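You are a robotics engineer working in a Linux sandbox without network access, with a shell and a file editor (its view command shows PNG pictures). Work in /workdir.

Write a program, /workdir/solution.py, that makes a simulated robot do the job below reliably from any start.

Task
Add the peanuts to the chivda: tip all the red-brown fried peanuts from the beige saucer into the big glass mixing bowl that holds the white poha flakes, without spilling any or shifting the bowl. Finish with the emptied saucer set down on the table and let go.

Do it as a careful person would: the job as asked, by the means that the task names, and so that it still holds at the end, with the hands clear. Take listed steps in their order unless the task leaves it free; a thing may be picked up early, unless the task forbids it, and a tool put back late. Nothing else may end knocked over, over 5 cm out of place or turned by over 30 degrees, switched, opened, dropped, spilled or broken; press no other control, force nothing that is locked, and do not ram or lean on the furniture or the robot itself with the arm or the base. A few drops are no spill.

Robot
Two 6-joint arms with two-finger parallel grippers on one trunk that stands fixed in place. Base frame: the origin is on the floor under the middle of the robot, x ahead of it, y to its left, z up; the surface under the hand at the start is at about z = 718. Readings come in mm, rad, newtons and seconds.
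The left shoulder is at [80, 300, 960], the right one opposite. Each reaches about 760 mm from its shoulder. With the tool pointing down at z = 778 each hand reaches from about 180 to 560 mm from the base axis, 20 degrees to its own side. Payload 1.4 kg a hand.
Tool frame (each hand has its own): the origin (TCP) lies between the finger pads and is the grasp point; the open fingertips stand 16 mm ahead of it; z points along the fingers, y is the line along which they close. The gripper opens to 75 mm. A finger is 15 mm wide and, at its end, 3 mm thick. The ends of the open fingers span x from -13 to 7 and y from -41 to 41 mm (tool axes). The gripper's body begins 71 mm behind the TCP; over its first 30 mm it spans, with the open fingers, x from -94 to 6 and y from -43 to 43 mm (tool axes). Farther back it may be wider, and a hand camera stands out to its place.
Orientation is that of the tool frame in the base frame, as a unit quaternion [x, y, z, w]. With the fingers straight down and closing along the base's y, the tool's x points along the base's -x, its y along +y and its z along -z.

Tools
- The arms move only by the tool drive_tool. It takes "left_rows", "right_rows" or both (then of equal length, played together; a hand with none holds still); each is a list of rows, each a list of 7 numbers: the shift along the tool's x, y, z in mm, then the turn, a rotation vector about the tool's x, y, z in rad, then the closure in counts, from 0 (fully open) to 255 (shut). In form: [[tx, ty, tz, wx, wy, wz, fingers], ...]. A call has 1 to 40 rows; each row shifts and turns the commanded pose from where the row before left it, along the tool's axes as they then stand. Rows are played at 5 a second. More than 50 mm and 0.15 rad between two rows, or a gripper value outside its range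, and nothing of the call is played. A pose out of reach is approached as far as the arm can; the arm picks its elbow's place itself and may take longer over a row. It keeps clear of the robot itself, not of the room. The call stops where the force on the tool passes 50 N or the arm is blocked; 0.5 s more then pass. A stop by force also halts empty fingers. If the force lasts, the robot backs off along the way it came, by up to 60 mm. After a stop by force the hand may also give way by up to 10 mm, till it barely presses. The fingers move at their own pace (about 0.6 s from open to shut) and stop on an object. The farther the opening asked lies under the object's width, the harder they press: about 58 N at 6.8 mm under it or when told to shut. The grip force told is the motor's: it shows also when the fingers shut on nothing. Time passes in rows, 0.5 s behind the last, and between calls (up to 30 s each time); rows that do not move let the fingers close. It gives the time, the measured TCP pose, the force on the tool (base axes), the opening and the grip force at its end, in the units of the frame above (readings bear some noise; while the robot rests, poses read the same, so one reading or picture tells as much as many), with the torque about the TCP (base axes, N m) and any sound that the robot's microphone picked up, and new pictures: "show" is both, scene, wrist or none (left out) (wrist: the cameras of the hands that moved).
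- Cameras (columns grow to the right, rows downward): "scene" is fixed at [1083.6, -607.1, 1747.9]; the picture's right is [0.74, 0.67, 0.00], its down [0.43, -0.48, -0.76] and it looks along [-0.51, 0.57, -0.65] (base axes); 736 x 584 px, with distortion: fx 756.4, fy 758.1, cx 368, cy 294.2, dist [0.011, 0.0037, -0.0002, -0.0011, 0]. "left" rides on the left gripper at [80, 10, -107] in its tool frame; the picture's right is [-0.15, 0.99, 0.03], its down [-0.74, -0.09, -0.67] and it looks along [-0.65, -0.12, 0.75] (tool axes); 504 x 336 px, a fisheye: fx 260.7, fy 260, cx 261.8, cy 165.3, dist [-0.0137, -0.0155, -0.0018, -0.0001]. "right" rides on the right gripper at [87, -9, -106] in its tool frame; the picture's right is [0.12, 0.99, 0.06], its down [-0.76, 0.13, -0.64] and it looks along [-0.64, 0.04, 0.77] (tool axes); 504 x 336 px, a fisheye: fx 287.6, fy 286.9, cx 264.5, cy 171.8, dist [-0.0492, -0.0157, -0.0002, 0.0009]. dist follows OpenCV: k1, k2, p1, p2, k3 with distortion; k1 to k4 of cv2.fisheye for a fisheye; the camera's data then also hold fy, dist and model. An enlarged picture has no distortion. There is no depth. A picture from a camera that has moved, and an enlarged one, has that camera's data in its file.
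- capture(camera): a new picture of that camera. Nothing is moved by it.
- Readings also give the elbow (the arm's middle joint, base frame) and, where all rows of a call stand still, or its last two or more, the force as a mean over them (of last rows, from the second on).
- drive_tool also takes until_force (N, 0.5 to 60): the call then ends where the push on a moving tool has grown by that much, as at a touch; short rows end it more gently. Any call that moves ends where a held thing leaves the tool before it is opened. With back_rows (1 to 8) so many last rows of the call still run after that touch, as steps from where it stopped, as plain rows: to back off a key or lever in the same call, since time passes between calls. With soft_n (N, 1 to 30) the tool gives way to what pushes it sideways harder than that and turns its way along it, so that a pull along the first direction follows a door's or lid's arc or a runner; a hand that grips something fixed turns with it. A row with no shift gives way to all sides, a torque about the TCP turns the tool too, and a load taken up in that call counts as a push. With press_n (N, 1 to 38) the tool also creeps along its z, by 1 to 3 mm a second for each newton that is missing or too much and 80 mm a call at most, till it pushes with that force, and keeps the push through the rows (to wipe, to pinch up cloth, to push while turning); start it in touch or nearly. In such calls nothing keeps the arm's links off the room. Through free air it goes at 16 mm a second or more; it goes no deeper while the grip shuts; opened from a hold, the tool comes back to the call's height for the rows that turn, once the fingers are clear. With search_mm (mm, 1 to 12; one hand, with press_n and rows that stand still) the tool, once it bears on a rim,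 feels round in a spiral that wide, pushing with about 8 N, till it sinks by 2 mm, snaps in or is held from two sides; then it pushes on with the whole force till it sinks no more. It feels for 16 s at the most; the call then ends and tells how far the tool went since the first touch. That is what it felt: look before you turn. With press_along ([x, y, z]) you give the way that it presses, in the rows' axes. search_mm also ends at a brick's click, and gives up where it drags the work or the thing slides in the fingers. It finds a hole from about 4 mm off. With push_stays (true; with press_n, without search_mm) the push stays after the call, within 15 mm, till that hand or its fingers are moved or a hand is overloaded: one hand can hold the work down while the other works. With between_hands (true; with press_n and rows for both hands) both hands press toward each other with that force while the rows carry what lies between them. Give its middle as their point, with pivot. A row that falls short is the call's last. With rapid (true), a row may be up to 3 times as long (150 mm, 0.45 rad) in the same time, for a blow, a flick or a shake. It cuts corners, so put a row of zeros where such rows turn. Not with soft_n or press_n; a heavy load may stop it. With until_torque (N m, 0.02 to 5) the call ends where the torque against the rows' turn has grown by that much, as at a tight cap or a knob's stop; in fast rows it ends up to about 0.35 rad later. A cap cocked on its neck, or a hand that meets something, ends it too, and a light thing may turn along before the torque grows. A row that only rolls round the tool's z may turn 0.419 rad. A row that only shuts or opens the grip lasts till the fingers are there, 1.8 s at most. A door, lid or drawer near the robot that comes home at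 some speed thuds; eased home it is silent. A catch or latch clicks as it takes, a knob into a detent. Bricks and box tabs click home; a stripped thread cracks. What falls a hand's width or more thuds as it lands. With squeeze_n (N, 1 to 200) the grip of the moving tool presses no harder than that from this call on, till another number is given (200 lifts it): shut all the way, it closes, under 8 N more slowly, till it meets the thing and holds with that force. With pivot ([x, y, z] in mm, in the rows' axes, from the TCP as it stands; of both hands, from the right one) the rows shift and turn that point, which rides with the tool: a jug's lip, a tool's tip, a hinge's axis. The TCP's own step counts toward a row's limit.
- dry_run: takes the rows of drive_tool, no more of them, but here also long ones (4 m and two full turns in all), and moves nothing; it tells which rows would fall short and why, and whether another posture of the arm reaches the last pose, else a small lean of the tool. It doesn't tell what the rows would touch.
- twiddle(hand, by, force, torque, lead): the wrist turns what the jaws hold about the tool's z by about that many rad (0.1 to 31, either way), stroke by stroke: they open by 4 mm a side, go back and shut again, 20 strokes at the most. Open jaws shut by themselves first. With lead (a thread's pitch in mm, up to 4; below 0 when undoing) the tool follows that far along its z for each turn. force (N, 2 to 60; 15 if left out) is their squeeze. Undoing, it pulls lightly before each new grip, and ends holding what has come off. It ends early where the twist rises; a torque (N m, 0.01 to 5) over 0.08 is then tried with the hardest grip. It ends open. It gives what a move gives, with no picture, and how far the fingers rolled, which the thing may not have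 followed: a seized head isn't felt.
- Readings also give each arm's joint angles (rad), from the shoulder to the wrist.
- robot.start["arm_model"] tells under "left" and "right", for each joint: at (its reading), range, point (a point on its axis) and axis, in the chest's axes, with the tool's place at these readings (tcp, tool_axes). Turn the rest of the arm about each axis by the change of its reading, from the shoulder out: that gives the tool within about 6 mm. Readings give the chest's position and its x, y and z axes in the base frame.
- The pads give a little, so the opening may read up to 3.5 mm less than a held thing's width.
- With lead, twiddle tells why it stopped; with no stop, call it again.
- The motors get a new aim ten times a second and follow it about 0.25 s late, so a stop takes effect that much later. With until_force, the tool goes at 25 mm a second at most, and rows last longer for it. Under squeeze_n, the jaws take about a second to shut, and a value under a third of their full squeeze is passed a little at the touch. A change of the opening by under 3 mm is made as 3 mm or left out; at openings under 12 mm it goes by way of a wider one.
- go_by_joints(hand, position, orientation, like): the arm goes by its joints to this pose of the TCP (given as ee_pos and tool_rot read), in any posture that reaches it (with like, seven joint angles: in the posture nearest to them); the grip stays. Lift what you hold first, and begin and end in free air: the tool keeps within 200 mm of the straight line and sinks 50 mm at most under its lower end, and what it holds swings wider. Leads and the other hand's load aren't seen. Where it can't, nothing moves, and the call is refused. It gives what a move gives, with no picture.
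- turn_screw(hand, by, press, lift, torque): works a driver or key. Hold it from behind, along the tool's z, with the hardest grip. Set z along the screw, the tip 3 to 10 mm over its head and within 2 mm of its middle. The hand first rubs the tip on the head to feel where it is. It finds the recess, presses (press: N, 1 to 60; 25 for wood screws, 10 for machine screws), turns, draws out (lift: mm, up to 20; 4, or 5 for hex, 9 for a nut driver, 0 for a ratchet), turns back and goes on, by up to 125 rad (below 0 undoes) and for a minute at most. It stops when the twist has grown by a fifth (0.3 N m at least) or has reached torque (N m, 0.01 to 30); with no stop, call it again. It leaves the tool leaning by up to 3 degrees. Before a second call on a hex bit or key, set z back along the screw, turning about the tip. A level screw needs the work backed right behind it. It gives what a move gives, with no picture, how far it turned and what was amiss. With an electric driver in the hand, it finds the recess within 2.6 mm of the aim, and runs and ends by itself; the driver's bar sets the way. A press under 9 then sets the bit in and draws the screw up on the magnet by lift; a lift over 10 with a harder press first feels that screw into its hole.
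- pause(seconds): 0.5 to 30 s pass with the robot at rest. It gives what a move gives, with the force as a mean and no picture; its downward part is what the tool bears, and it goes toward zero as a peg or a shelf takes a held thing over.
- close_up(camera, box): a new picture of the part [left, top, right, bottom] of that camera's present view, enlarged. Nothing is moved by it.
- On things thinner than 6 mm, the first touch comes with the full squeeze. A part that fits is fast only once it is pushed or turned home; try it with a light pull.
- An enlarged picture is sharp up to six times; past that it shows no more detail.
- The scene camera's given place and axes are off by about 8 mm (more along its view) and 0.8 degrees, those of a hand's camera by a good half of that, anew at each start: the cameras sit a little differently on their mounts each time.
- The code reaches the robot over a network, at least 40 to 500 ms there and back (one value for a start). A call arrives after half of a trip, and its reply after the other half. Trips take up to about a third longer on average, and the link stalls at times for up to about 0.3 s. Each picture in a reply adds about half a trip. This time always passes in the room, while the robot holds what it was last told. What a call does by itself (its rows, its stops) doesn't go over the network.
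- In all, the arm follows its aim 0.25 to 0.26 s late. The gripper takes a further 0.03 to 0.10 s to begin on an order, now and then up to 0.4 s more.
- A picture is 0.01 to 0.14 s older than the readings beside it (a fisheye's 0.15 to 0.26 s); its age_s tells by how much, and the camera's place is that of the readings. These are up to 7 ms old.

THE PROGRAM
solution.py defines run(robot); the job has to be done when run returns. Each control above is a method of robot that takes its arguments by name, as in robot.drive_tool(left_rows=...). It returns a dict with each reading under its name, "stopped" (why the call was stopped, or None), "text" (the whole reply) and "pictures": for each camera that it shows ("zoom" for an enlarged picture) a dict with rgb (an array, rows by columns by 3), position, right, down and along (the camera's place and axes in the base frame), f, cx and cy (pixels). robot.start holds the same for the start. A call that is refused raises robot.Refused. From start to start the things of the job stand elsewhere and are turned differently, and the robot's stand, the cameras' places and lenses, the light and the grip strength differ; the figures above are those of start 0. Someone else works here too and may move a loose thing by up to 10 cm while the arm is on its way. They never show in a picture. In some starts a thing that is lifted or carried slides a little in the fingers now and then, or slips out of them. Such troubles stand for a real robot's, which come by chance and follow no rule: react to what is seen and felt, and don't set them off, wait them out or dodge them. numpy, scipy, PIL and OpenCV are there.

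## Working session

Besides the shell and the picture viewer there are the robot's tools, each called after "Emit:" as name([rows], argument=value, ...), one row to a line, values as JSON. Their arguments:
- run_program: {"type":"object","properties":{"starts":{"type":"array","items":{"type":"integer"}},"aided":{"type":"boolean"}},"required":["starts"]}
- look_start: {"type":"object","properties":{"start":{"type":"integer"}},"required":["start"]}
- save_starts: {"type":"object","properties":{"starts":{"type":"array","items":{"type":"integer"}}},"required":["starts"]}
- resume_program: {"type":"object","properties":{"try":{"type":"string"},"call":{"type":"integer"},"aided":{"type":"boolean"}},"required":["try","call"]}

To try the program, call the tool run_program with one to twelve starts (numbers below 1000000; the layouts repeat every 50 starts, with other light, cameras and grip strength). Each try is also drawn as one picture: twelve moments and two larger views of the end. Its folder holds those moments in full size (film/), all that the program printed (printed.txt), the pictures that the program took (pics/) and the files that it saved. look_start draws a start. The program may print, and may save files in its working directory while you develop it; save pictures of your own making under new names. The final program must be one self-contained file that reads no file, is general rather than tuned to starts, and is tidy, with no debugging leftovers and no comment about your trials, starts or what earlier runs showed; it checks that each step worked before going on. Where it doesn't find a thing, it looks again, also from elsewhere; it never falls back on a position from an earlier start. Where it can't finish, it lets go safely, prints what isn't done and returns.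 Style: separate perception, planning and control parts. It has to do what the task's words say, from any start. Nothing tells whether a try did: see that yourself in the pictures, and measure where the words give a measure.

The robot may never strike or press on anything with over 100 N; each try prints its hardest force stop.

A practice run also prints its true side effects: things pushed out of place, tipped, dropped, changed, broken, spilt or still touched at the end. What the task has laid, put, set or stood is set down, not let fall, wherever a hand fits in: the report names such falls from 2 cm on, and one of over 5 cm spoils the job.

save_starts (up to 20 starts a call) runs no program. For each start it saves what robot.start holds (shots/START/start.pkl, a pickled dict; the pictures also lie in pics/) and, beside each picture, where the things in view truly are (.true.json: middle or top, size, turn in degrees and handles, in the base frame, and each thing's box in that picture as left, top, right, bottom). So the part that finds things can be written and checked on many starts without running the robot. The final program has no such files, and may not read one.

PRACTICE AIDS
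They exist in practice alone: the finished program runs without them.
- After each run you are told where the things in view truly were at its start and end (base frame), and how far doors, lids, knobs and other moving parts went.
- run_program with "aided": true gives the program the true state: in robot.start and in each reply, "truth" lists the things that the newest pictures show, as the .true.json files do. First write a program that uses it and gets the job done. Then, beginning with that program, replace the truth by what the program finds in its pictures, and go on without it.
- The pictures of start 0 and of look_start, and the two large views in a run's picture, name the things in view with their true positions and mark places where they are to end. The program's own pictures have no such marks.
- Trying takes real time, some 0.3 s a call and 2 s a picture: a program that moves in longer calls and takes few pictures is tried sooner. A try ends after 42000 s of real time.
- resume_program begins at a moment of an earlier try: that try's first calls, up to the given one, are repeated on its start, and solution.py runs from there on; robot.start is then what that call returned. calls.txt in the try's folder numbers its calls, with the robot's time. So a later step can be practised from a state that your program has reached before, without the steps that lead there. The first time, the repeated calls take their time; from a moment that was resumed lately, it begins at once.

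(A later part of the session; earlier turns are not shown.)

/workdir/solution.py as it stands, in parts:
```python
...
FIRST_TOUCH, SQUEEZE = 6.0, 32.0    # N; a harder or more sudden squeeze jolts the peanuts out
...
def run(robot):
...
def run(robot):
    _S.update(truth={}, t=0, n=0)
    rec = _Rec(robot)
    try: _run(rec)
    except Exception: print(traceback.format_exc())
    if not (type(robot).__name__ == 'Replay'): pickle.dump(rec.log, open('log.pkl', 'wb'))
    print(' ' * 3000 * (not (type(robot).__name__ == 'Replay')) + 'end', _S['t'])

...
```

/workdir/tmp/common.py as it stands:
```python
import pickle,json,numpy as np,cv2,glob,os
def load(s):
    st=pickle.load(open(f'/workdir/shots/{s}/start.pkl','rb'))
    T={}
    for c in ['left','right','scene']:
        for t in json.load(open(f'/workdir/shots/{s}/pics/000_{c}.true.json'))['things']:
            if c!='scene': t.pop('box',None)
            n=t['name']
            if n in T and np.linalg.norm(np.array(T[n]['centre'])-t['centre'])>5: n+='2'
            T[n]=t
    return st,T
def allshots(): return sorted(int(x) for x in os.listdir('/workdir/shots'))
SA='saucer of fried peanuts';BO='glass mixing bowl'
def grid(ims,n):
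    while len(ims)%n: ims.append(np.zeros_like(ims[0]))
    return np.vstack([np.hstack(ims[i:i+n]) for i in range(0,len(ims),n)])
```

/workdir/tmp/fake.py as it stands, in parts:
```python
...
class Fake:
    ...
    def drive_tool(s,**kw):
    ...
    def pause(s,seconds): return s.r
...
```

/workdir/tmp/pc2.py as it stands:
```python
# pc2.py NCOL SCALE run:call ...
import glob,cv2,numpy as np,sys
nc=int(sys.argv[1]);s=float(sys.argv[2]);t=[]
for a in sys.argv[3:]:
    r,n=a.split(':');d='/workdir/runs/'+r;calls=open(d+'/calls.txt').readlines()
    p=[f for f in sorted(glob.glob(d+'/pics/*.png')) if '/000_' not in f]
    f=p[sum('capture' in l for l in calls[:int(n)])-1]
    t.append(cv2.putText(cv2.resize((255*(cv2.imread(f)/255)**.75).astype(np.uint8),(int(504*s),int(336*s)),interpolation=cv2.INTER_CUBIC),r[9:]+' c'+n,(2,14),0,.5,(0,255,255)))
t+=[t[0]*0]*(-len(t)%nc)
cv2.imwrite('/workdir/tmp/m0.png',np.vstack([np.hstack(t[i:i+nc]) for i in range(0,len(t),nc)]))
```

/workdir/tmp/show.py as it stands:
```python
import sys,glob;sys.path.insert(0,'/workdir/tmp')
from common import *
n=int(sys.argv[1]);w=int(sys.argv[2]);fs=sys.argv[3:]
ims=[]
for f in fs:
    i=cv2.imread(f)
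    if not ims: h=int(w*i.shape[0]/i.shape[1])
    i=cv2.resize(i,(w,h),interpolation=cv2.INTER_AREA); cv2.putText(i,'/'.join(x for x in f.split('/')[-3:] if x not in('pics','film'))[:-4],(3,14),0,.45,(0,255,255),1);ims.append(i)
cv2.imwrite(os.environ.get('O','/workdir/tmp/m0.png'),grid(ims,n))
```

Emit:
run_program(starts=[309,314,305], aided=true)

```text
start 309: the program ran to its end; ended at 322 s after 152 calls; force stops 0; side effects: none; picture: runs/074_start309/film.png
truly, at the start (base frame, mm): saucer of fried peanuts middle [384.0, -10.0, 810.0], turned 167.0 degrees; glass mixing bowl middle [808.0, 204.0, 865.0], turned 45.0 degrees; teaspoon middle [600.0, -273.0, 803.0], turned -26.0 degrees; spoon middle [610.0, -178.0, 805.0], turned -49.0 degrees; napkin middle [626.0, -443.0, 798.0], its own corners [[533.0, -329.0, 796.0], [532.0, -335.0, 798.0], [540.0, -334.0, 799.0], [544.0, -331.0, 800.0]], 26% lying open; salt cup middle [746.0, -290.0, 807.0], turned -110.0 degrees; saucer of chana dal middle [705.0, 527.0, 807.0], turned -105.0 degrees; flowered plate middle [711.0, -62.0, 808.0], turned -68.0 degrees; round wooden board middle [788.0, 212.0, 809.0], turned -96.0 degrees; openwork place mat middle [810.0, 212.0, 797.0], turned -96.0 degrees; turmeric cup middle [833.0, -351.0, 807.0], turned -106.0 degrees
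truly, at the end (base frame, mm): saucer of fried peanuts middle [641.0, 200.0, 835.0], turned -124.0 degrees; glass mixing bowl middle [808.0, 204.0, 865.0], turned 45.0 degrees; teaspoon middle [600.0, -273.0, 803.0], turned -26.0 degrees; napkin middle [626.0, -443.0, 798.0], its own corners [[533.0, -329.0, 796.0], [532.0, -335.0, 798.0], [540.0, -334.0, 799.0], [544.0, -331.0, 800.0]], 26% lying open; spoon middle [610.0, -178.0, 805.0], turned -49.0 degrees
                                                                                                                                                                                                                                                                                                                                                                                                                                                                                                                                                                                                                                                                                                                                                                                                                                                                                                                                                                                                                                                                                                                                                                                                                                                                                                                                                                                                                                                                                                                                                                                                                                                                                                                                                                                                                                                                                                                                                                                                          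                                                                                                                                                                                                                                                                                                                                                                                                                                                                                                                                                                                end 321.9

start 314: the program ran to its end; ended at 502 s after 241 calls; force stops 0; side effects: none; picture: runs/074_start314/film.png
truly, at the start (base frame, mm): saucer of fried peanuts middle [302.0, -230.0, 803.0], turned -165.0 degrees; glass mixing bowl middle [714.0, 61.0, 858.0], turned -73.0 degrees; spoon middle [529.0, -337.0, 797.0], turned 0.0 degrees; saucer of chana dal middle [556.0, 406.0, 800.0], turned -35.0 degrees; teaspoon middle [586.0, -423.0, 795.0], turned -14.0 degrees; flowered plate middle [624.0, -183.0, 801.0], turned -65.0 degrees; steel snack bowl middle [540.0, 554.0, 810.0], turned -92.0 degrees; napkin middle [557.0, -571.0, 790.0], its own corners [[458.0, -460.0, 789.0], [457.0, -467.0, 790.0], [465.0, -465.0, 791.0], [469.0, -463.0, 793.0]], 26% lying open; salt cup middle [714.0, -363.0, 800.0], turned -86.0 degrees; round wooden board middle [688.0, 97.0, 801.0], turned -93.0 degrees; openwork place mat middle [710.0, 98.0, 789.0], turned -93.0 degrees; turmeric cup middle [737.0, -474.0, 800.0], turned -130.0 degrees; chilli cup middle [795.0, -272.0, 800.0], turned -99.0 degrees; artificial spider plant middle [790.0, -127.0, 894.0], turned -93.0 degrees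; kitchen scale tare button middle [557.0, 686.0, 808.0], slid to -0.0 (shut 0.0, open 2.0); artificial fir tree middle [823.0, 254.0, 875.0], turned -93.0 degrees
truly, at the end (base frame, mm): saucer of fried peanuts middle [710.0, 37.0, 860.0], turned -82.0 degrees; glass mixing bowl middle [715.0, 65.0, 858.0], turned -73.0 degrees; spoon middle [529.0, -337.0, 797.0], turned 0.0 degrees; saucer of chana dal middle [556.0, 406.0, 800.0], turned -35.0 degrees; steel snack bowl middle [540.0, 554.0, 810.0], turned -92.0 degrees; teaspoon middle [586.0, -423.0, 795.0], turned -14.0 degrees; flowered plate middle [624.0, -183.0, 801.0], turned -65.0 degrees
truly, parts that move: kitchen scale tare button slides from 0 (shut) to 2 (open) mm: -0 at the start, -0 to -0 on the way, -0 at the end
                                                                                                                                                                                                                                                                                                                                                                                                                                                                                                                                                                                                                                                                                                                                                                                                                                                                                                                                                                                                                                                                                                                                                                                                                                                                                                                                                                                                                                                                                                                                                                                                                                                      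                                                                                                                                                                                                                                                                                                                                                                                                                                                                                                                                                                                                                                                                                                                                                                                                                                                                                                                                    end 501.8

start 305: the program ran to its end; ended at 291 s after 144 calls; force stops 0; side effects: none; picture: runs/074_start305/film.png
truly, at the start (base frame, mm): saucer of fried peanuts middle [378.0, -117.0, 712.0], turned -140.0 degrees; glass mixing bowl middle [720.0, 155.0, 760.0], turned -89.0 degrees; steel snack bowl middle [499.0, 523.0, 718.0], turned -100.0 degrees; teaspoon middle [613.0, -339.0, 705.0], turned 2.0 degrees; saucer of chana dal middle [609.0, 439.0, 709.0], turned -56.0 degrees; spoon middle [638.0, -241.0, 707.0], turned -29.0 degrees; napkin middle [688.0, -454.0, 700.0], its own corners [[584.0, -372.0, 699.0], [585.0, -378.0, 700.0], [591.0, -375.0, 701.0], [594.0, -372.0, 702.0]], 26% lying open; round wooden board middle [701.0, 154.0, 710.0], turned -83.0 degrees; steel snack bowl middle [618.0, 573.0, 718.0], turned -79.0 degrees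; flowered plate middle [688.0, -103.0, 709.0], turned -55.0 degrees; openwork place mat middle [721.0, 159.0, 699.0], turned -83.0 degrees; kitchen scale tare button middle [496.0, 652.0, 716.0], slid to -0.0 (shut 0.0, open 2.0); artificial fir tree middle [796.0, 313.0, 775.0], turned -83.0 degrees; salt cup middle [787.0, -314.0, 709.0], turned -123.0 degrees
truly, at the end (base frame, mm): saucer of fried peanuts middle [565.0, 150.0, 733.0], turned -70.0 degrees; glass mixing bowl middle [720.0, 155.0, 760.0], turned -89.0 degrees
truly, parts that move: kitchen scale tare button slides from 0 (shut) to 2 (open) mm: -0 at the start, -0 to -0 on the way, -0 at the end
                                                                                                                                                                                                                                                                                                                                                                                                                                                                                                                                                                                                                                                                                                                                                                                                                                                                                                                                                                                                                                                                                                                                                                                                                                                                                                                                                                                                                                                                                                                                                                                                                                                                                                                                                                                  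                                                                                                                                                                                                                                                                                                                                                                                                                                                                                                                                                                                                                                                                                                                                                                                                        end 290.7
```

```bash
cd /workdir && for s in 309 314 305; do echo "-- $s"; awk '/HARNESS drop/{p=1} p{print}' runs/074_start$s/printed.txt | grep -v "grip \|move \|== " | cut -c1-140 | head -32; done
```

```text
-- 309
[ 57 117.5] HARNESS drop
Setback: harness drop
[ 66 139.8] sees saucer left False [380.8 -15.1 815.6] r 73.6 [-260.2 -215.1  -33.4] ['0.00/0.00']
[ 67 139.8] sees saucer scene False [380.8 -15.1 815.6] r 73.6 [-260.2 -215.1  -33.4] ['0.00/0.00']
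[ 69 144.1] sees saucer left False [380.8 -15.1 815.5] r 73.6 [-260.2 -215.1  -33.5] ['0.00/0.00']
[ 70 144.1] sees saucer scene False [380.8 -15.1 815.5] r 73.6 [-260.2 -215.1  -33.5] ['0.00/0.00']
[ 72 150.5] sees saucer left False [380.9 -15.  815.7] r 73.6 [-260.1 -215.   -33.3] ['0.00/0.00']
[ 73 150.5] sees saucer scene False [380.9 -15.  815.7] r 73.6 [-260.1 -215.   -33.3] ['0.00/0.00']
Setback: the hand's camera does not show the saucer where it was seen
[ 75 155.7] sees bowl scene True [816.2 194.8 909.2] r 86.9 [ 8.2 -9.2 -0.8] (1.00 1.00 d60 s0.8)
[ 75 155.7] sees saucer scene True [639.9 212.9 836.7] r 74.2 [ -1.1  12.9 -12.3] (0.88 0.88 d60 s3.3)
[ 77 160.9] sees saucer left False [639.9 212.9 836.7] r 74.2 [ -1.1  12.9 -12.3] ['0.28/0.29']
[ 78 160.9] sees saucer scene True [637.5 214.  838.7] r 74.5 [ -3.5  14.  -10.3] (0.88 0.88 d0 s4.3) (0.88 0.88 d60 s3.8) (0.88 0.88 d0 s2.
[ 80 166.2] sees saucer left False [637.5 214.  838.7] r 74.5 [ -3.5  14.  -10.3] ['0.39/0.41']
[ 81 166.2] sees saucer scene True [636.1 214.3 839.8] r 74.5 [-4.9 14.3 -9.2] (0.88 0.88 d0 s1.2) (0.88 0.88 d60 s1.2) (0.88 0.88 d0 s0.9) 
[ 83 173.2] sees saucer left False [636.1 214.3 839.8] r 74.5 [-4.9 14.3 -9.2] ['0.36/0.37']
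[ 84 173.2] sees saucer scene True [635.4 214.2 841.3] r 74.5 [-5.6 14.2 -7.7] (0.88 0.88 d0 s1.2) (0.88 0.88 d60 s1.1) (0.88 0.88 d0 s0.9) 
Setback: the hand's camera does not show the saucer where it was seen
[ 86 178.7] sees bowl scene True [818.6 195.3 911.1] r 87.1 [10.6 -8.7  1.1] (1.00 1.00 d60 s0.9)
[ 86 178.7] sees saucer scene True [642.5 212.3 837.1] r 74.1 [  1.5  12.3 -11.9] (0.91 0.91 d60 s3.7)
[ 88 184.4] sees saucer left False [642.5 212.3 837.1] r 74.1 [  1.5  12.3 -11.9] ['0.31/0.31']
[ 89 184.4] sees saucer scene True [640.1 213.1 839.2] r 74.3 [-0.9 13.1 -9.8] (0.89 0.89 d0 s4.4) (0.89 0.89 d60 s3.2) (0.89 0.89 d0 s3.4) 
[ 91 189.6] sees saucer left False [640.1 213.1 839.2] r 74.3 [-0.9 13.1 -9.8] ['0.37/0.39']
[ 92 189.6] sees saucer scene True [638.4 213.3 840. ] r 74.3 [-2.6 13.3 -9. ] (0.88 0.88 d0 s1.8) (0.88 0.88 d60 s1.7) (0.88 0.88 d0 s1.8) 
[ 94 196.9] sees saucer left False [638.4 213.3 840. ] r 74.3 [-2.6 13.3 -9. ] ['0.33/0.35']
[ 95 196.9] sees saucer scene True [637.2 213.7 840.9] r 74.4 [-3.8 13.7 -8.1] (0.88 0.88 d0 s1.9) (0.88 0.88 d60 s1.5) (0.88 0.88 d0 s1.4) 
Setback: the hand's camera does not show the saucer where it was seen
[ 97 202.4] sees bowl scene True [818.5 195.1 910.9] r 87.0 [10.5 -8.9  0.9] (0.99 0.99 d60 s0.8)
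[ 97 202.4] sees saucer scene True [642.2 211.4 837.4] r 74.3 [  1.2  11.4 -11.6] (0.92 0.92 d60 s4.4)
[ 99 208.1] sees saucer left False [642.2 211.4 837.4] r 74.3 [  1.2  11.4 -11.6] ['0.38/0.42']
[100 208.1] sees saucer scene True [639.9 212.1 839.6] r 74.3 [-1.1 12.1 -9.4] (0.88 0.88 d0 s4.2) (0.88 0.88 d60 s3.2) (0.89 0.89 d0 s3.5) 
[102 213.1] sees saucer left False [639.9 212.1 839.6] r 74.3 [-1.1 12.1 -9.4] ['0.39/0.41']
-- 314
-- 305
[ 64 121.2] HARNESS drop
Setback: harness drop
[ 73 142.4] sees saucer left False [ 374.2 -120.8  719.3] r 66.9 [-190.8 -270.8  -26.7] ['0.00/0.00']
[ 74 142.4] sees saucer scene False [ 374.2 -120.8  719.3] r 66.9 [-190.8 -270.8  -26.7] ['0.00/0.00']
[ 76 146.3] sees saucer left False [ 374.2 -120.9  719.2] r 66.9 [-190.8 -270.9  -26.8] ['0.00/0.00']
[ 77 146.3] sees saucer scene False [ 374.2 -120.9  719.2] r 66.9 [-190.8 -270.9  -26.8] ['0.00/0.00']
[ 79 152.3] sees saucer left False [ 374.2 -120.9  719.2] r 66.9 [-190.8 -270.9  -26.8] ['0.00/0.00']
[ 80 152.3] sees saucer scene False [ 374.2 -120.9  719.2] r 66.9 [-190.8 -270.9  -26.8] ['0.00/0.00']
Setback: the hand's camera does not show the saucer where it was seen
[ 82 158.2] sees bowl scene True [715.3 146.3 818.8] r 79.0 [-4.7 -8.7 17.8] (1.00 1.00 d60 s3.2)
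[ 82 158.2] sees saucer scene True [551.6 155.2 744.5] r 66.8 [-13.4   5.2  -1.5] (0.82 0.82 d60 s1.5)
[ 84 163.7] sees saucer left False [551.6 155.2 744.5] r 66.8 [-13.4   5.2  -1.5] ['0.50/0.52']
[ 85 163.7] sees saucer scene True [552.2 152.7 743. ] r 66.7 [-12.8   2.7  -3. ] (0.82 0.82 d0 s0.3) (0.82 0.82 d60 s0.2) (0.82 0.82 d0 s0.
[ 87 168.4] sees saucer left False [552.2 152.7 743. ] r 66.7 [-12.8   2.7  -3. ] (0.56 0.81 d0 s23397.5) (0.56 0.81 d60 s302.3)
[ 88 168.4] sees saucer scene True [552.5 151.2 741.5] r 66.6 [-12.5   1.2  -4.5] (0.84 0.84 d0 s0.4) (0.84 0.84 d60 s0.4) (0.85 0.85 d0 s0.
[ 90 175.1] sees saucer left False [552.5 151.2 741.5] r 66.6 [-12.5   1.2  -4.5] (0.73 0.77 d0 s4823.4) (0.73 0.77 d60 s41.8) (0.50 0.66 d0
[ 91 175.1] sees saucer scene True [552.9 150.  740.6] r 66.5 [-12.1  -0.   -5.4] (0.82 0.82 d0 s0.4) (0.82 0.82 d60 s0.4) (0.81 0.81 d0 s0.
Setback: the hand's camera does not show the saucer where it was seen
[ 93 181.0] sees bowl scene True [714.9 146.7 819.8] r 79.1 [-5.1 -8.3 18.8] (1.00 1.00 d60 s3.5) (0.66 0.66 d60 s36.1)
[ 93 181.0] sees saucer scene True [551.4 156.1 746.3] r 67.0 [-13.6   6.1   0.3] (0.79 0.79 d60 s1.1)
[ 95 186.7] sees saucer left False [551.4 156.1 746.3] r 67.0 [-13.6   6.1   0.3] ['0.48/0.51']
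[ 96 186.7] sees saucer scene True [551.  154.6 745.2] r 67.0 [-14.    4.6  -0.8] (0.83 0.83 d0 s0.4) (0.83 0.83 d60 s0.4) (0.82 0.82 d0 s0.
[ 98 191.5] sees saucer left False [551.  154.6 745.2] r 67.0 [-14.    4.6  -0.8] ['0.53/0.53']
[ 99 191.5] sees saucer scene True [551.2 153.  744.1] r 66.9 [-13.8   3.   -1.9] (0.82 0.82 d0 s0.2) (0.82 0.82 d60 s0.2) (0.83 0.83 d0 s0.
[101 198.1] sees saucer left False [551.2 153.  744.1] r 66.9 [-13.8   3.   -1.9] (0.68 0.68 d0 s3392.0) (0.68 0.68 d60 s5560.4)
[102 198.1] sees saucer scene True [551.7 151.4 743.4] r 66.8 [-13.3   1.4  -2.6] (0.81 0.81 d0 s0.2) (0.81 0.81 d60 s0.2) (0.82 0.82 d0 s0.
Setback: the hand's camera does not show the saucer where it was seen
[104 203.9] sees bowl scene True [715.1 147.2 820. ] r 79.1 [-4.9 -7.8 19. ] (1.00 1.00 d60 s3.7) (0.66 0.66 d60 s33.5)
[104 203.9] sees saucer scene True [552.1 156.2 746.1] r 67.0 [-12.9   6.2   0.1] (0.81 0.81 d60 s1.4)
[106 209.6] sees saucer left False [552.1 156.2 746.1] r 67.0 [-12.9   6.2   0.1] (0.48 0.75 d0 s6850.0) (0.48 0.75 d60 s602.5) (0.48 0.74 d
[107 209.6] sees saucer scene True [552.7 153.3 744. ] r 66.8 [-12.3   3.3  -2. ] (0.79 0.79 d0 s0.4) (0.79 0.79 d60 s0.4) (0.82 0.82 d0 s1.
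[109 214.2] sees saucer left False [552.7 153.3 744. ] r 66.8 [-12.3   3.3  -2. ] (0.57 0.83 d0 s4251.6) (0.57 0.83 d60 s762.4) (0.60 0.87 d
```

```bash
cd /workdir && grep "hold\|Setb\|seat\|Stopp\|Not done\|Done" runs/074_start314/printed.txt | cut -c1-165 | uniq | head -30; grep "hold" runs/070_start314/printed.txt | cut -c1-100; python3 - <<'E'
import pickle
for s in (309,305):
    L=pickle.load(open(f'/workdir/runs/074_start{s}/log.pkl','rb'))
    print([t.get('tilt') for e in L[-6:] for t in e[2].get('truth') or [] if 'peanuts' in t['name']])
E
```

```text
[ 25  42.3] seat 5.5 step -11.2 off -6.5
[ 35  52.8] seat 4.5 step -3.0 off 4.2
[ 43  60.5] seat 4.3 step 2.2 off 1.0
[ 53  69.9] seat 4.2 step 0.0 off 1.9
[ 54  69.9] hold bite [2.6 2.8] cx -5.8 rot [ 2.4  1.  -1. ] op 4.2 tilt 2.3 true 2 err [ -2.8  -3.4 -13.9] 
[ 57  75.5] hold bite [2.6 2.8] cx -5.8 rot [ 2.4  1.  -1. ] op 4.0 tilt 0.4 true 1 err [ -1.6  -2.9 -11.1] 
[ 60  85.2] hold bite [-6.   2.4] cx -9.1 rot [-0.8 -1.1  1. ] op 3.9 tilt 3.0 true 24 err [ 8.9 13.3 23.7] lip [51. 15. 29.] gap 11 hand 23
Setback: the left arm was stopped: stopped in row 5 (left hand): the held thing left the tool; the commanded pose is now the measured one
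Setback: the hand's camera does not show the saucer where it was seen
Not done: the peanuts are not all in the bowl.
[ 52  70.2] hold bite [0.4 2.2] cx -5.1 rot [ 2.9  0.5 -0.5] op 4.2 tilt 3.1  
[ 55  75.5] hold bite [1.2 1.9] cx -5.7 rot [ 3.1  0.7 -0.7] op 4.2 tilt 1.0  
[ 58  85.1] hold bite [-4.2  2.4] cx -4.6 rot [ 2.6  1.3 -1.2] op 3.9 tilt 0.9  
[ 60  88.4] hold bite [-2.   1.9] cx -3.9 rot [ 3.   1.  -0.9] op 3.9 tilt 20.0  
[ 62  91.6] hold bite [-2.   1.9] cx -3.9 rot [ 3.   1.  -0.9] op 3.9 tilt 40.2  
[ 64  93.6] hold bite [-2.   1.9] cx -3.9 rot [ 3.   1.  -0.9] op 3.9 tilt 40.1  
[ 66  98.6] hold bite [-2.   1.9] cx -3.9 rot [ 3.   1.  -0.9] op 3.9 tilt 59.8  
[ 68 103.1] hold bite [-2.   1.9] cx -3.9 rot [ 3.   1.  -0.9] op 3.9 tilt 74.8  
[ 70 107.9] hold bite [-2.   1.9] cx -3.9 rot [ 3.   1.  -0.9] op 3.9 tilt 90.2  
[ 72 112.5] hold bite [-2.   1.9] cx -3.9 rot [ 3.   1.  -0.9] op 3.9 tilt 105.4  
[ 74 116.8] hold bite [-2.   1.9] cx -3.9 rot [ 3.   1.  -0.9] op 3.9 tilt 120.3  
[ 78 132.2] hold bite [-3.4  2.2] cx -1.1 rot [ 3.2  3.4 -3.2] op 3.9 tilt 3.3  
[ 81 141.9] hold bite [-2.8  2.3] cx 0.3 rot [ 2.6  3.4 -3.2] op 3.8 tilt 0.6  
[0, 0, 0, 0, 0, 0]
[0, 0, 0, 0, 0, 0]
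```

View /workdir/runs/074_start314/film.png

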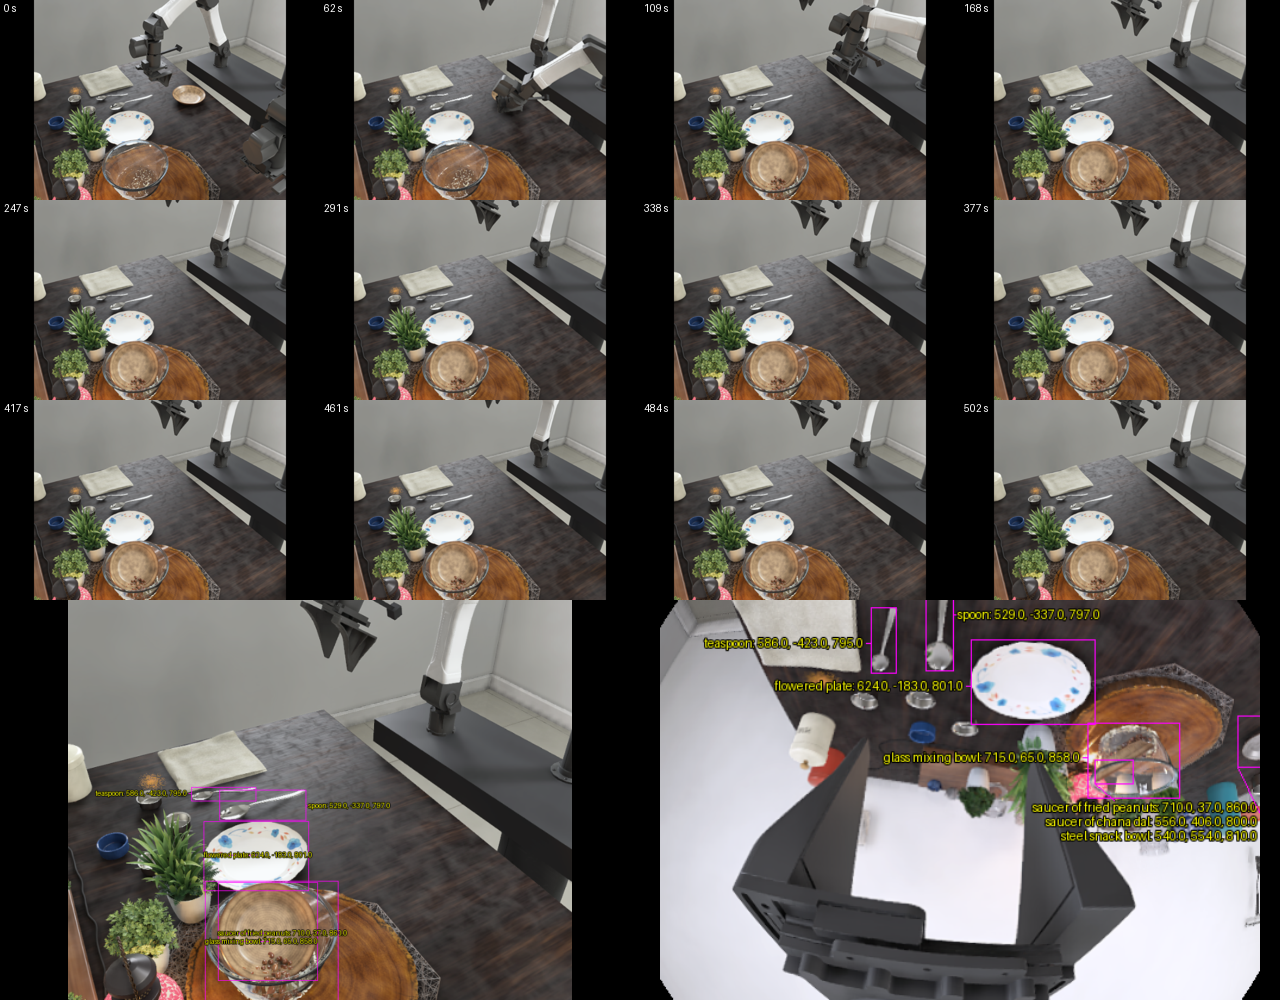

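```bash
cd /workdir && sed -n 56,61p runs/074_start314/calls.txt; cat > tmp/rp2.py <<'E'
# rp2.py RUN SQUEEZE CALLS...: a program that sets the squeeze and repeats these calls
import pickle,sys
log=pickle.load(open(f'/workdir/runs/{sys.argv[1]}/log.pkl','rb'));kws=[log[int(c)][1] for c in sys.argv[3:]];k=[k for k in kws[0] if 'rows' in k][0];h=k[:-5]
open('/workdir/solution.py','w').write(f'''def run(robot):
    r=robot.drive_tool({k}=[[0]*6+[255]],squeeze_n={sys.argv[2]},show='wrist');print(r['{h}_opening'],r['{h}_gripper_force'])
    for kw in {kws!r}:
        r=robot.drive_tool(show='wrist',**kw);print(r['{h}_opening'],r['{h}_gripper_force'],r['stopped'],[(t['tilt'],t['centre']) for t in r['truth'] if 'peanuts' in t['name']])
        if r['stopped']: break
    robot.pause(seconds=1)
''')
E
python3 tmp/rp2.py 074_start314 200 58 59 61
```

```text
56 75.5 s drive_tool
57 75.6 s capture
58 84.5 s drive_tool
59 85.2 s drive_tool
60 85.3 s capture
61 87.5 s drive_tool
```

Emit:
resume_program(try="074_start314", call=57, aided=true)

```text
start 314: the program ran to its end; ended at 90 s after 5 calls; force stops 0; side effects: peanut plate is still touched; picture: runs/075_start314/film.png
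truly, at the start (base frame, mm): saucer of fried peanuts middle [302.0, -230.0, 803.0], turned -165.0 degrees; glass mixing bowl middle [714.0, 61.0, 858.0], turned -73.0 degrees; spoon middle [529.0, -337.0, 797.0], turned 0.0 degrees; saucer of chana dal middle [556.0, 406.0, 800.0], turned -35.0 degrees; teaspoon middle [586.0, -423.0, 795.0], turned -14.0 degrees; flowered plate middle [624.0, -183.0, 801.0], turned -65.0 degrees; steel snack bowl middle [540.0, 554.0, 810.0], turned -92.0 degrees; napkin middle [557.0, -571.0, 790.0], its own corners [[458.0, -460.0, 789.0], [457.0, -467.0, 790.0], [465.0, -465.0, 791.0], [469.0, -463.0, 793.0]], 26% lying open; salt cup middle [714.0, -363.0, 800.0], turned -86.0 degrees; round wooden board middle [688.0, 97.0, 801.0], turned -93.0 degrees; openwork place mat middle [710.0, 98.0, 789.0], turned -93.0 degrees; turmeric cup middle [737.0, -474.0, 800.0], turned -130.0 degrees; chilli cup middle [795.0, -272.0, 800.0], turned -99.0 degrees; artificial spider plant middle [790.0, -127.0, 894.0], turned -93.0 degrees; kitchen scale tare button middle [557.0, 686.0, 808.0], slid to -0.0 (shut 0.0, open 2.0); artificial fir tree middle [823.0, 254.0, 875.0], turned -93.0 degrees
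truly, at the end (base frame, mm): saucer of fried peanuts middle [714.0, 126.0, 930.0], turned -73.0 degrees; glass mixing bowl middle [714.0, 61.0, 858.0], turned -73.0 degrees; round wooden board middle [688.0, 97.0, 801.0], turned -93.0 degrees; openwork place mat middle [710.0, 98.0, 789.0], turned -93.0 degrees; artificial fir tree middle [823.0, 254.0, 875.0], turned -93.0 degrees; artificial boxwood plant middle [906.0, 184.0, 866.0], turned -93.0 degrees; mosaic lantern middle [906.0, 56.0, 887.0], turned -93.0 degrees; artificial spider plant middle [790.0, -127.0, 894.0], turned -93.0 degrees; artificial parsley plant middle [872.0, -58.0, 859.0], turned -93.0 degrees; saucer of chana dal middle [556.0, 406.0, 800.0], turned -35.0 degrees; flowered plate middle [624.0, -183.0, 801.0], turned -65.0 degrees; tiny artificial herb plant middle [997.0, 15.0, 851.0], turned -93.0 degrees; plastic rosebud middle [1026.0, 148.0, 838.0], turned 47.0 degrees; plastic rosebud middle [1045.0, 116.0, 838.0], turned 97.0 degrees; white flower dish middle [1044.0, 113.0, 835.0], turned -93.0 degrees; round glass holder middle [1052.0, 215.0, 855.0], turned -93.0 degrees
truly, parts that move: kitchen scale tare button slides from 0 (shut) to 2 (open) mm: -0 at the start, -0 to -0 on the way, -0 at the end
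3.9 52.2
3.2 52.3 None [(7, [724.0, 96.0, 932.0])]
3.2 52.2 None [(7, [724.0, 96.0, 932.0])]
3.2 52.1 None [(18, [714.0, 126.0, 930.0])]
```

```bash
cd /workdir && python3 tmp/pc2.py 2 1.1 074_start314:57 074_start314:60 && cp tmp/m0.png tmp/m1.png && python3 - <<'E'
import cv2,glob,numpy as np
a=cv2.imread('/workdir/tmp/m1.png');fs=sorted(glob.glob('/workdir/runs/075_start314/pics/*left.png'));print(fs);fs=[fs[1],fs[min(3,len(fs)-1)]]
b=np.hstack([cv2.resize((255*(cv2.imread(f)/255)**.75).astype(np.uint8),(a.shape[1]//2,a.shape[0])) for f in fs])
cv2.imwrite('/workdir/tmp/m0.png',np.vstack([a,b]))
E
```

```text
['/workdir/runs/075_start314/pics/070_left.png', '/workdir/runs/075_start314/pics/071_left.png', '/workdir/runs/075_start314/pics/072_left.png', '/workdir/runs/075_start314/pics/074_left.png', '/workdir/runs/075_start314/pics/075_left.png']
```

View /workdir/tmp/m0.png

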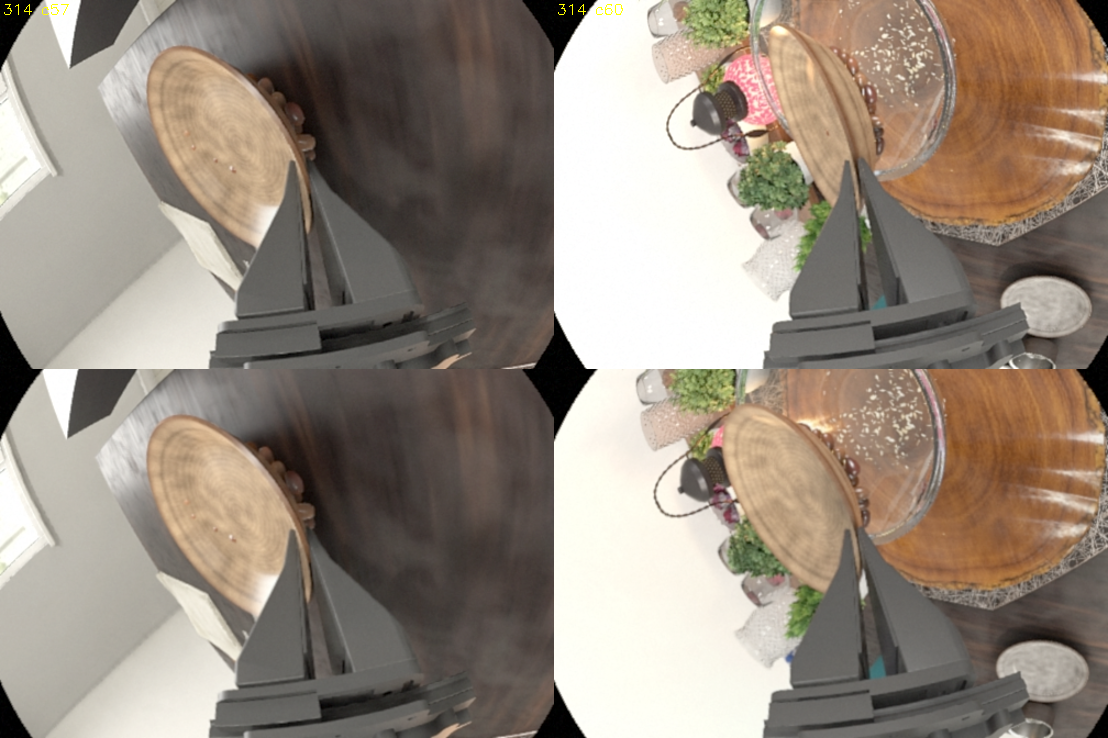

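```bash
cd /workdir && python3 tmp/rp2.py 074_start314 44 58 59 61; grep -n "hold\|line_up" runs/066_start235/printed.txt | head -5 | cut -c1-130
```

```text
27:[ 21  39.4] hold bite [-3.   2.1] cx -5.1 rot [ 1.8  0.2 -0.2] op 3.8 tilt 1.7 true 1 err [-0.4 -0.5 -6.1] 
30:[ 24  45.4] hold bite [-3.   2.1] cx -5.1 rot [ 1.8  0.2 -0.2] op 3.6 tilt 0.4 true 0 err [ 0.5 -1.  -5.2] 
31:[ 24  45.4] == line_up left -1 zero [-0.5  0.4  0.2  0.1 -2.3  0.7] cam [-6.3  2.7  1.1] F [ 0.5  0.4 -1.3  2.6  0.3 -0.2]
33:[ 26  53.4] hold bite [-13.9   0.8] cx -3.0 rot [-2.1  1.6 -1.5] op 2.8 tilt 3.3 true 3 err [ 4.5  3.4 -3. ] lip [80. 25. 63.] 
36:[ 28  57.1] hold bite [-18.1   1.4] cx -2.9 rot [-1.4  1.5 -1.5] op 2.8 tilt 19.7 true 19 err [ 5.9  0.2 -2.3] lip [ 9. -4. 39.
```

Emit:
resume_program(try="074_start314", call=57, aided=true)

```text
start 314: the program ran to its end; ended at 90 s after 5 calls; force stops 0; side effects: peanut plate is still touched; picture: runs/076_start314/film.png
truly, at the start (base frame, mm): saucer of fried peanuts middle [302.0, -230.0, 803.0], turned -165.0 degrees; glass mixing bowl middle [714.0, 61.0, 858.0], turned -73.0 degrees; spoon middle [529.0, -337.0, 797.0], turned 0.0 degrees; saucer of chana dal middle [556.0, 406.0, 800.0], turned -35.0 degrees; teaspoon middle [586.0, -423.0, 795.0], turned -14.0 degrees; flowered plate middle [624.0, -183.0, 801.0], turned -65.0 degrees; steel snack bowl middle [540.0, 554.0, 810.0], turned -92.0 degrees; napkin middle [557.0, -571.0, 790.0], its own corners [[458.0, -460.0, 789.0], [457.0, -467.0, 790.0], [465.0, -465.0, 791.0], [469.0, -463.0, 793.0]], 26% lying open; salt cup middle [714.0, -363.0, 800.0], turned -86.0 degrees; round wooden board middle [688.0, 97.0, 801.0], turned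 -93.0 degrees; openwork place mat middle [710.0, 98.0, 789.0], turned -93.0 degrees; turmeric cup middle [737.0, -474.0, 800.0], turned -130.0 degrees; chilli cup middle [795.0, -272.0, 800.0], turned -99.0 degrees; artificial spider plant middle [790.0, -127.0, 894.0], turned -93.0 degrees; kitchen scale tare button middle [557.0, 686.0, 808.0], slid to -0.0 (shut 0.0, open 2.0); artificial fir tree middle [823.0, 254.0, 875.0], turned -93.0 degrees
truly, at the end (base frame, mm): saucer of fried peanuts middle [704.0, 125.0, 949.0], turned -71.0 degrees; glass mixing bowl middle [714.0, 61.0, 858.0], turned -73.0 degrees; round wooden board middle [688.0, 97.0, 801.0], turned -93.0 degrees; openwork place mat middle [710.0, 98.0, 789.0], turned -93.0 degrees; artificial fir tree middle [823.0, 254.0, 875.0], turned -93.0 degrees; artificial boxwood plant middle [906.0, 184.0, 866.0], turned -93.0 degrees; mosaic lantern middle [906.0, 56.0, 887.0], turned -93.0 degrees; artificial spider plant middle [790.0, -127.0, 894.0], turned -93.0 degrees; artificial parsley plant middle [872.0, -58.0, 859.0], turned -93.0 degrees; saucer of chana dal middle [556.0, 406.0, 800.0], turned -35.0 degrees; flowered plate middle [624.0, -183.0, 801.0], turned -65.0 degrees; tiny artificial herb plant middle [997.0, 15.0, 851.0], turned -93.0 degrees; white flower dish middle [1044.0, 113.0, 835.0], turned -93.0 degrees; round glass holder middle [1052.0, 215.0, 855.0], turned -93.0 degrees; cut glass beaker middle [1028.0, -59.0, 868.0], turned -93.0 degrees
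truly, parts that move: kitchen scale tare button slides from 0 (shut) to 2 (open) mm: -0 at the start, -0 to -0 on the way, -0 at the end
3.9 51.8
3.8 52.2 None [(1, [716.0, 102.0, 954.0])]
3.8 51.7 None [(1, [716.0, 102.0, 954.0])]
3.8 51.5 None [(16, [704.0, 125.0, 949.0])]
```

```bash
cd /workdir && python3 tmp/rp2.py 074_start314 200 61
```

```text
(no output)
```

Emit:
resume_program(try="074_start314", call=60, aided=true)

```text
start 314: the program ran to its end; ended at 91 s after 3 calls; force stops 0; side effects: peanut plate is still touched; picture: runs/077_start314/film.png
truly, at the start (base frame, mm): saucer of fried peanuts middle [302.0, -230.0, 803.0], turned -165.0 degrees; glass mixing bowl middle [714.0, 61.0, 858.0], turned -73.0 degrees; spoon middle [529.0, -337.0, 797.0], turned 0.0 degrees; saucer of chana dal middle [556.0, 406.0, 800.0], turned -35.0 degrees; teaspoon middle [586.0, -423.0, 795.0], turned -14.0 degrees; flowered plate middle [624.0, -183.0, 801.0], turned -65.0 degrees; steel snack bowl middle [540.0, 554.0, 810.0], turned -92.0 degrees; napkin middle [557.0, -571.0, 790.0], its own corners [[458.0, -460.0, 789.0], [457.0, -467.0, 790.0], [465.0, -465.0, 791.0], [469.0, -463.0, 793.0]], 26% lying open; salt cup middle [714.0, -363.0, 800.0], turned -86.0 degrees; round wooden board middle [688.0, 97.0, 801.0], turned -93.0 degrees; openwork place mat middle [710.0, 98.0, 789.0], turned -93.0 degrees; turmeric cup middle [737.0, -474.0, 800.0], turned -130.0 degrees; chilli cup middle [795.0, -272.0, 800.0], turned -99.0 degrees; artificial spider plant middle [790.0, -127.0, 894.0], turned -93.0 degrees; kitchen scale tare button middle [557.0, 686.0, 808.0], slid to -0.0 (shut 0.0, open 2.0); artificial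 fir tree middle [823.0, 254.0, 875.0], turned -93.0 degrees
truly, at the end (base frame, mm): saucer of fried peanuts middle [707.0, 125.0, 947.0], turned -71.0 degrees; glass mixing bowl middle [714.0, 61.0, 858.0], turned -73.0 degrees; round wooden board middle [688.0, 97.0, 801.0], turned -93.0 degrees; openwork place mat middle [710.0, 98.0, 789.0], turned -93.0 degrees; artificial fir tree middle [823.0, 254.0, 875.0], turned -93.0 degrees; artificial boxwood plant middle [906.0, 184.0, 866.0], turned -93.0 degrees; mosaic lantern middle [906.0, 56.0, 887.0], turned -93.0 degrees; artificial spider plant middle [790.0, -127.0, 894.0], turned -93.0 degrees; artificial parsley plant middle [872.0, -58.0, 859.0], turned -93.0 degrees; saucer of chana dal middle [556.0, 406.0, 800.0], turned -35.0 degrees; flowered plate middle [624.0, -183.0, 801.0], turned -65.0 degrees; tiny artificial herb plant middle [997.0, 15.0, 851.0], turned -93.0 degrees; white flower dish middle [1044.0, 113.0, 835.0], turned -93.0 degrees; round glass holder middle [1052.0, 215.0, 855.0], turned -93.0 degrees; cut glass beaker middle [1028.0, -59.0, 868.0], turned -93.0 degrees
truly, parts that move: kitchen scale tare button slides from 0 (shut) to 2 (open) mm: -0 at the start, -0 to -0 on the way, -0 at the end
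3.8 52.2
3.8 52.3 None [(16, [707.0, 125.0, 947.0])]
```

```bash
cd /workdir && python3 tmp/rp2.py 074_start314 38 58 59 61
```

```text
(no output)
```

Emit:
resume_program(try="074_start314", call=57, aided=true)

```text
start 314: the program ran to its end; ended at 90 s after 5 calls; force stops 0; side effects: peanut plate is still touched; picture: runs/078_start314/film.png
truly, at the start (base frame, mm): saucer of fried peanuts middle [302.0, -230.0, 803.0], turned -165.0 degrees; glass mixing bowl middle [714.0, 61.0, 858.0], turned -73.0 degrees; spoon middle [529.0, -337.0, 797.0], turned 0.0 degrees; saucer of chana dal middle [556.0, 406.0, 800.0], turned -35.0 degrees; teaspoon middle [586.0, -423.0, 795.0], turned -14.0 degrees; flowered plate middle [624.0, -183.0, 801.0], turned -65.0 degrees; steel snack bowl middle [540.0, 554.0, 810.0], turned -92.0 degrees; napkin middle [557.0, -571.0, 790.0], its own corners [[458.0, -460.0, 789.0], [457.0, -467.0, 790.0], [465.0, -465.0, 791.0], [469.0, -463.0, 793.0]], 26% lying open; salt cup middle [714.0, -363.0, 800.0], turned -86.0 degrees; round wooden board middle [688.0, 97.0, 801.0], turned -93.0 degrees; openwork place mat middle [710.0, 98.0, 789.0], turned -93.0 degrees; turmeric cup middle [737.0, -474.0, 800.0], turned -130.0 degrees; chilli cup middle [795.0, -272.0, 800.0], turned -99.0 degrees; artificial spider plant middle [790.0, -127.0, 894.0], turned -93.0 degrees; kitchen scale tare button middle [557.0, 686.0, 808.0], slid to -0.0 (shut 0.0, open 2.0); artificial fir tree middle [823.0, 254.0, 875.0], turned -93.0 degrees
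truly, at the end (base frame, mm): saucer of fried peanuts middle [708.0, 124.0, 944.0], turned -72.0 degrees; glass mixing bowl middle [714.0, 61.0, 858.0], turned -73.0 degrees; round wooden board middle [688.0, 97.0, 801.0], turned -93.0 degrees; openwork place mat middle [710.0, 98.0, 789.0], turned -93.0 degrees; artificial fir tree middle [823.0, 254.0, 875.0], turned -93.0 degrees; artificial boxwood plant middle [906.0, 184.0, 866.0], turned -93.0 degrees; mosaic lantern middle [906.0, 56.0, 887.0], turned -93.0 degrees; artificial spider plant middle [790.0, -127.0, 894.0], turned -93.0 degrees; artificial parsley plant middle [872.0, -58.0, 859.0], turned -93.0 degrees; saucer of chana dal middle [556.0, 406.0, 800.0], turned -35.0 degrees; flowered plate middle [624.0, -183.0, 801.0], turned -65.0 degrees; tiny artificial herb plant middle [997.0, 15.0, 851.0], turned -93.0 degrees; white flower dish middle [1044.0, 113.0, 835.0], turned -93.0 degrees; round glass holder middle [1052.0, 215.0, 855.0], turned -93.0 degrees; cut glass beaker middle [1028.0, -59.0, 868.0], turned -93.0 degrees
truly, parts that move: kitchen scale tare button slides from 0 (shut) to 2 (open) mm: -0 at the start, -0 to -0 on the way, -0 at the end
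4.0 30.0
3.8 28.5 None [(2, [718.0, 99.0, 950.0])]
3.8 28.3 None [(2, [718.0, 99.0, 950.0])]
3.8 28.7 None [(16, [708.0, 124.0, 944.0])]
```

```bash
cd /workdir && python3 tmp/rp2.py 066_start235 38 25 27
```

```text
(no output)
```

Emit:
resume_program(try="066_start235", call=24, aided=true)

```text
start 235: the program ran to its end; ended at 60 s after 4 calls; force stops 0; side effects: peanut plate is still touched; picture: runs/079_start235/film.png
truly, at the start (base frame, mm): saucer of fried peanuts middle [408.0, -58.0, 709.0], turned -144.0 degrees; glass mixing bowl middle [728.0, 13.0, 757.0], turned -65.0 degrees; spoon middle [548.0, -374.0, 704.0], turned -1.0 degrees; steel snack bowl middle [561.0, 422.0, 715.0], turned -68.0 degrees; saucer of chana dal middle [613.0, 287.0, 706.0], turned -91.0 degrees; flowered plate middle [642.0, -227.0, 707.0], turned -66.0 degrees; teaspoon middle [596.0, -436.0, 703.0], turned -16.0 degrees; kitchen scale tare button middle [596.0, 546.0, 713.0], slid to -0.0 (shut 0.0, open 2.0); napkin middle [577.0, -571.0, 697.0], its own corners [[491.0, -471.0, 696.0], [490.0, -477.0, 697.0], [497.0, -475.0, 698.0], [500.0, -473.0, 700.0]], 26% lying open; steel snack bowl middle [752.0, 415.0, 715.0], turned -123.0 degrees; artificial spider plant middle [791.0, -180.0, 788.0], turned -94.0 degrees; salt cup middle [742.0, -469.0, 706.0], turned -74.0 degrees; sugar cup middle [781.0, -383.0, 708.0], turned -108.0 degrees; turmeric cup middle [710.0, -559.0, 706.0], turned -41.0 degrees; chilli cup middle [805.0, -304.0, 706.0], turned -83.0 degrees; kitchen scale middle [676.0, 595.0, 704.0], turned -91.0 degrees
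truly, at the end (base frame, mm): saucer of fried peanuts middle [737.0, 74.0, 847.0], turned -105.0 degrees; glass mixing bowl middle [728.0, 13.0, 757.0], turned -65.0 degrees; round wooden board middle [704.0, 21.0, 707.0], turned -94.0 degrees; openwork place mat middle [724.0, 22.0, 697.0], turned -94.0 degrees; artificial fir tree middle [826.0, 158.0, 772.0], turned -94.0 degrees; artificial boxwood plant middle [898.0, 95.0, 762.0], turned -94.0 degrees; saucer of chana dal middle [613.0, 287.0, 706.0], turned -91.0 degrees; mosaic lantern middle [897.0, -19.0, 784.0], turned -94.0 degrees; artificial parsley plant middle [865.0, -120.0, 765.0], turned -94.0 degrees; artificial spider plant middle [791.0, -180.0, 788.0], turned -94.0 degrees; plastic rosebud middle [987.0, 34.0, 739.0], turned 156.0 degrees; flowered plate middle [642.0, -227.0, 707.0], turned -66.0 degrees; tiny artificial herb plant middle [979.0, -61.0, 755.0], turned -94.0 degrees; steel snack bowl middle [752.0, 415.0, 715.0], turned -123.0 degrees; round glass holder middle [1031.0, 128.0, 755.0], turned -94.0 degrees; steel snack bowl middle [561.0, 422.0, 715.0], turned -68.0 degrees
truly, parts that move: kitchen scale tare button slides from 0 (shut) to 2 (open) mm: -0 at the start, -0 to -0 on the way, -0 at the end
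4.0 33.1
3.6 28.9 None [(2, [737.0, 44.0, 852.0])]
3.6 29.0 None [(21, [737.0, 74.0, 847.0])]
```

```bash
cd /workdir && ls runs/077_start314/pics/*left.png && python3 tmp/show.py 3 430 $(ls runs/077_start314/pics/*left.png | head -3)
```

```text
runs/077_start314/pics/075_left.png
runs/077_start314/pics/076_left.png
runs/077_start314/pics/077_left.png
```

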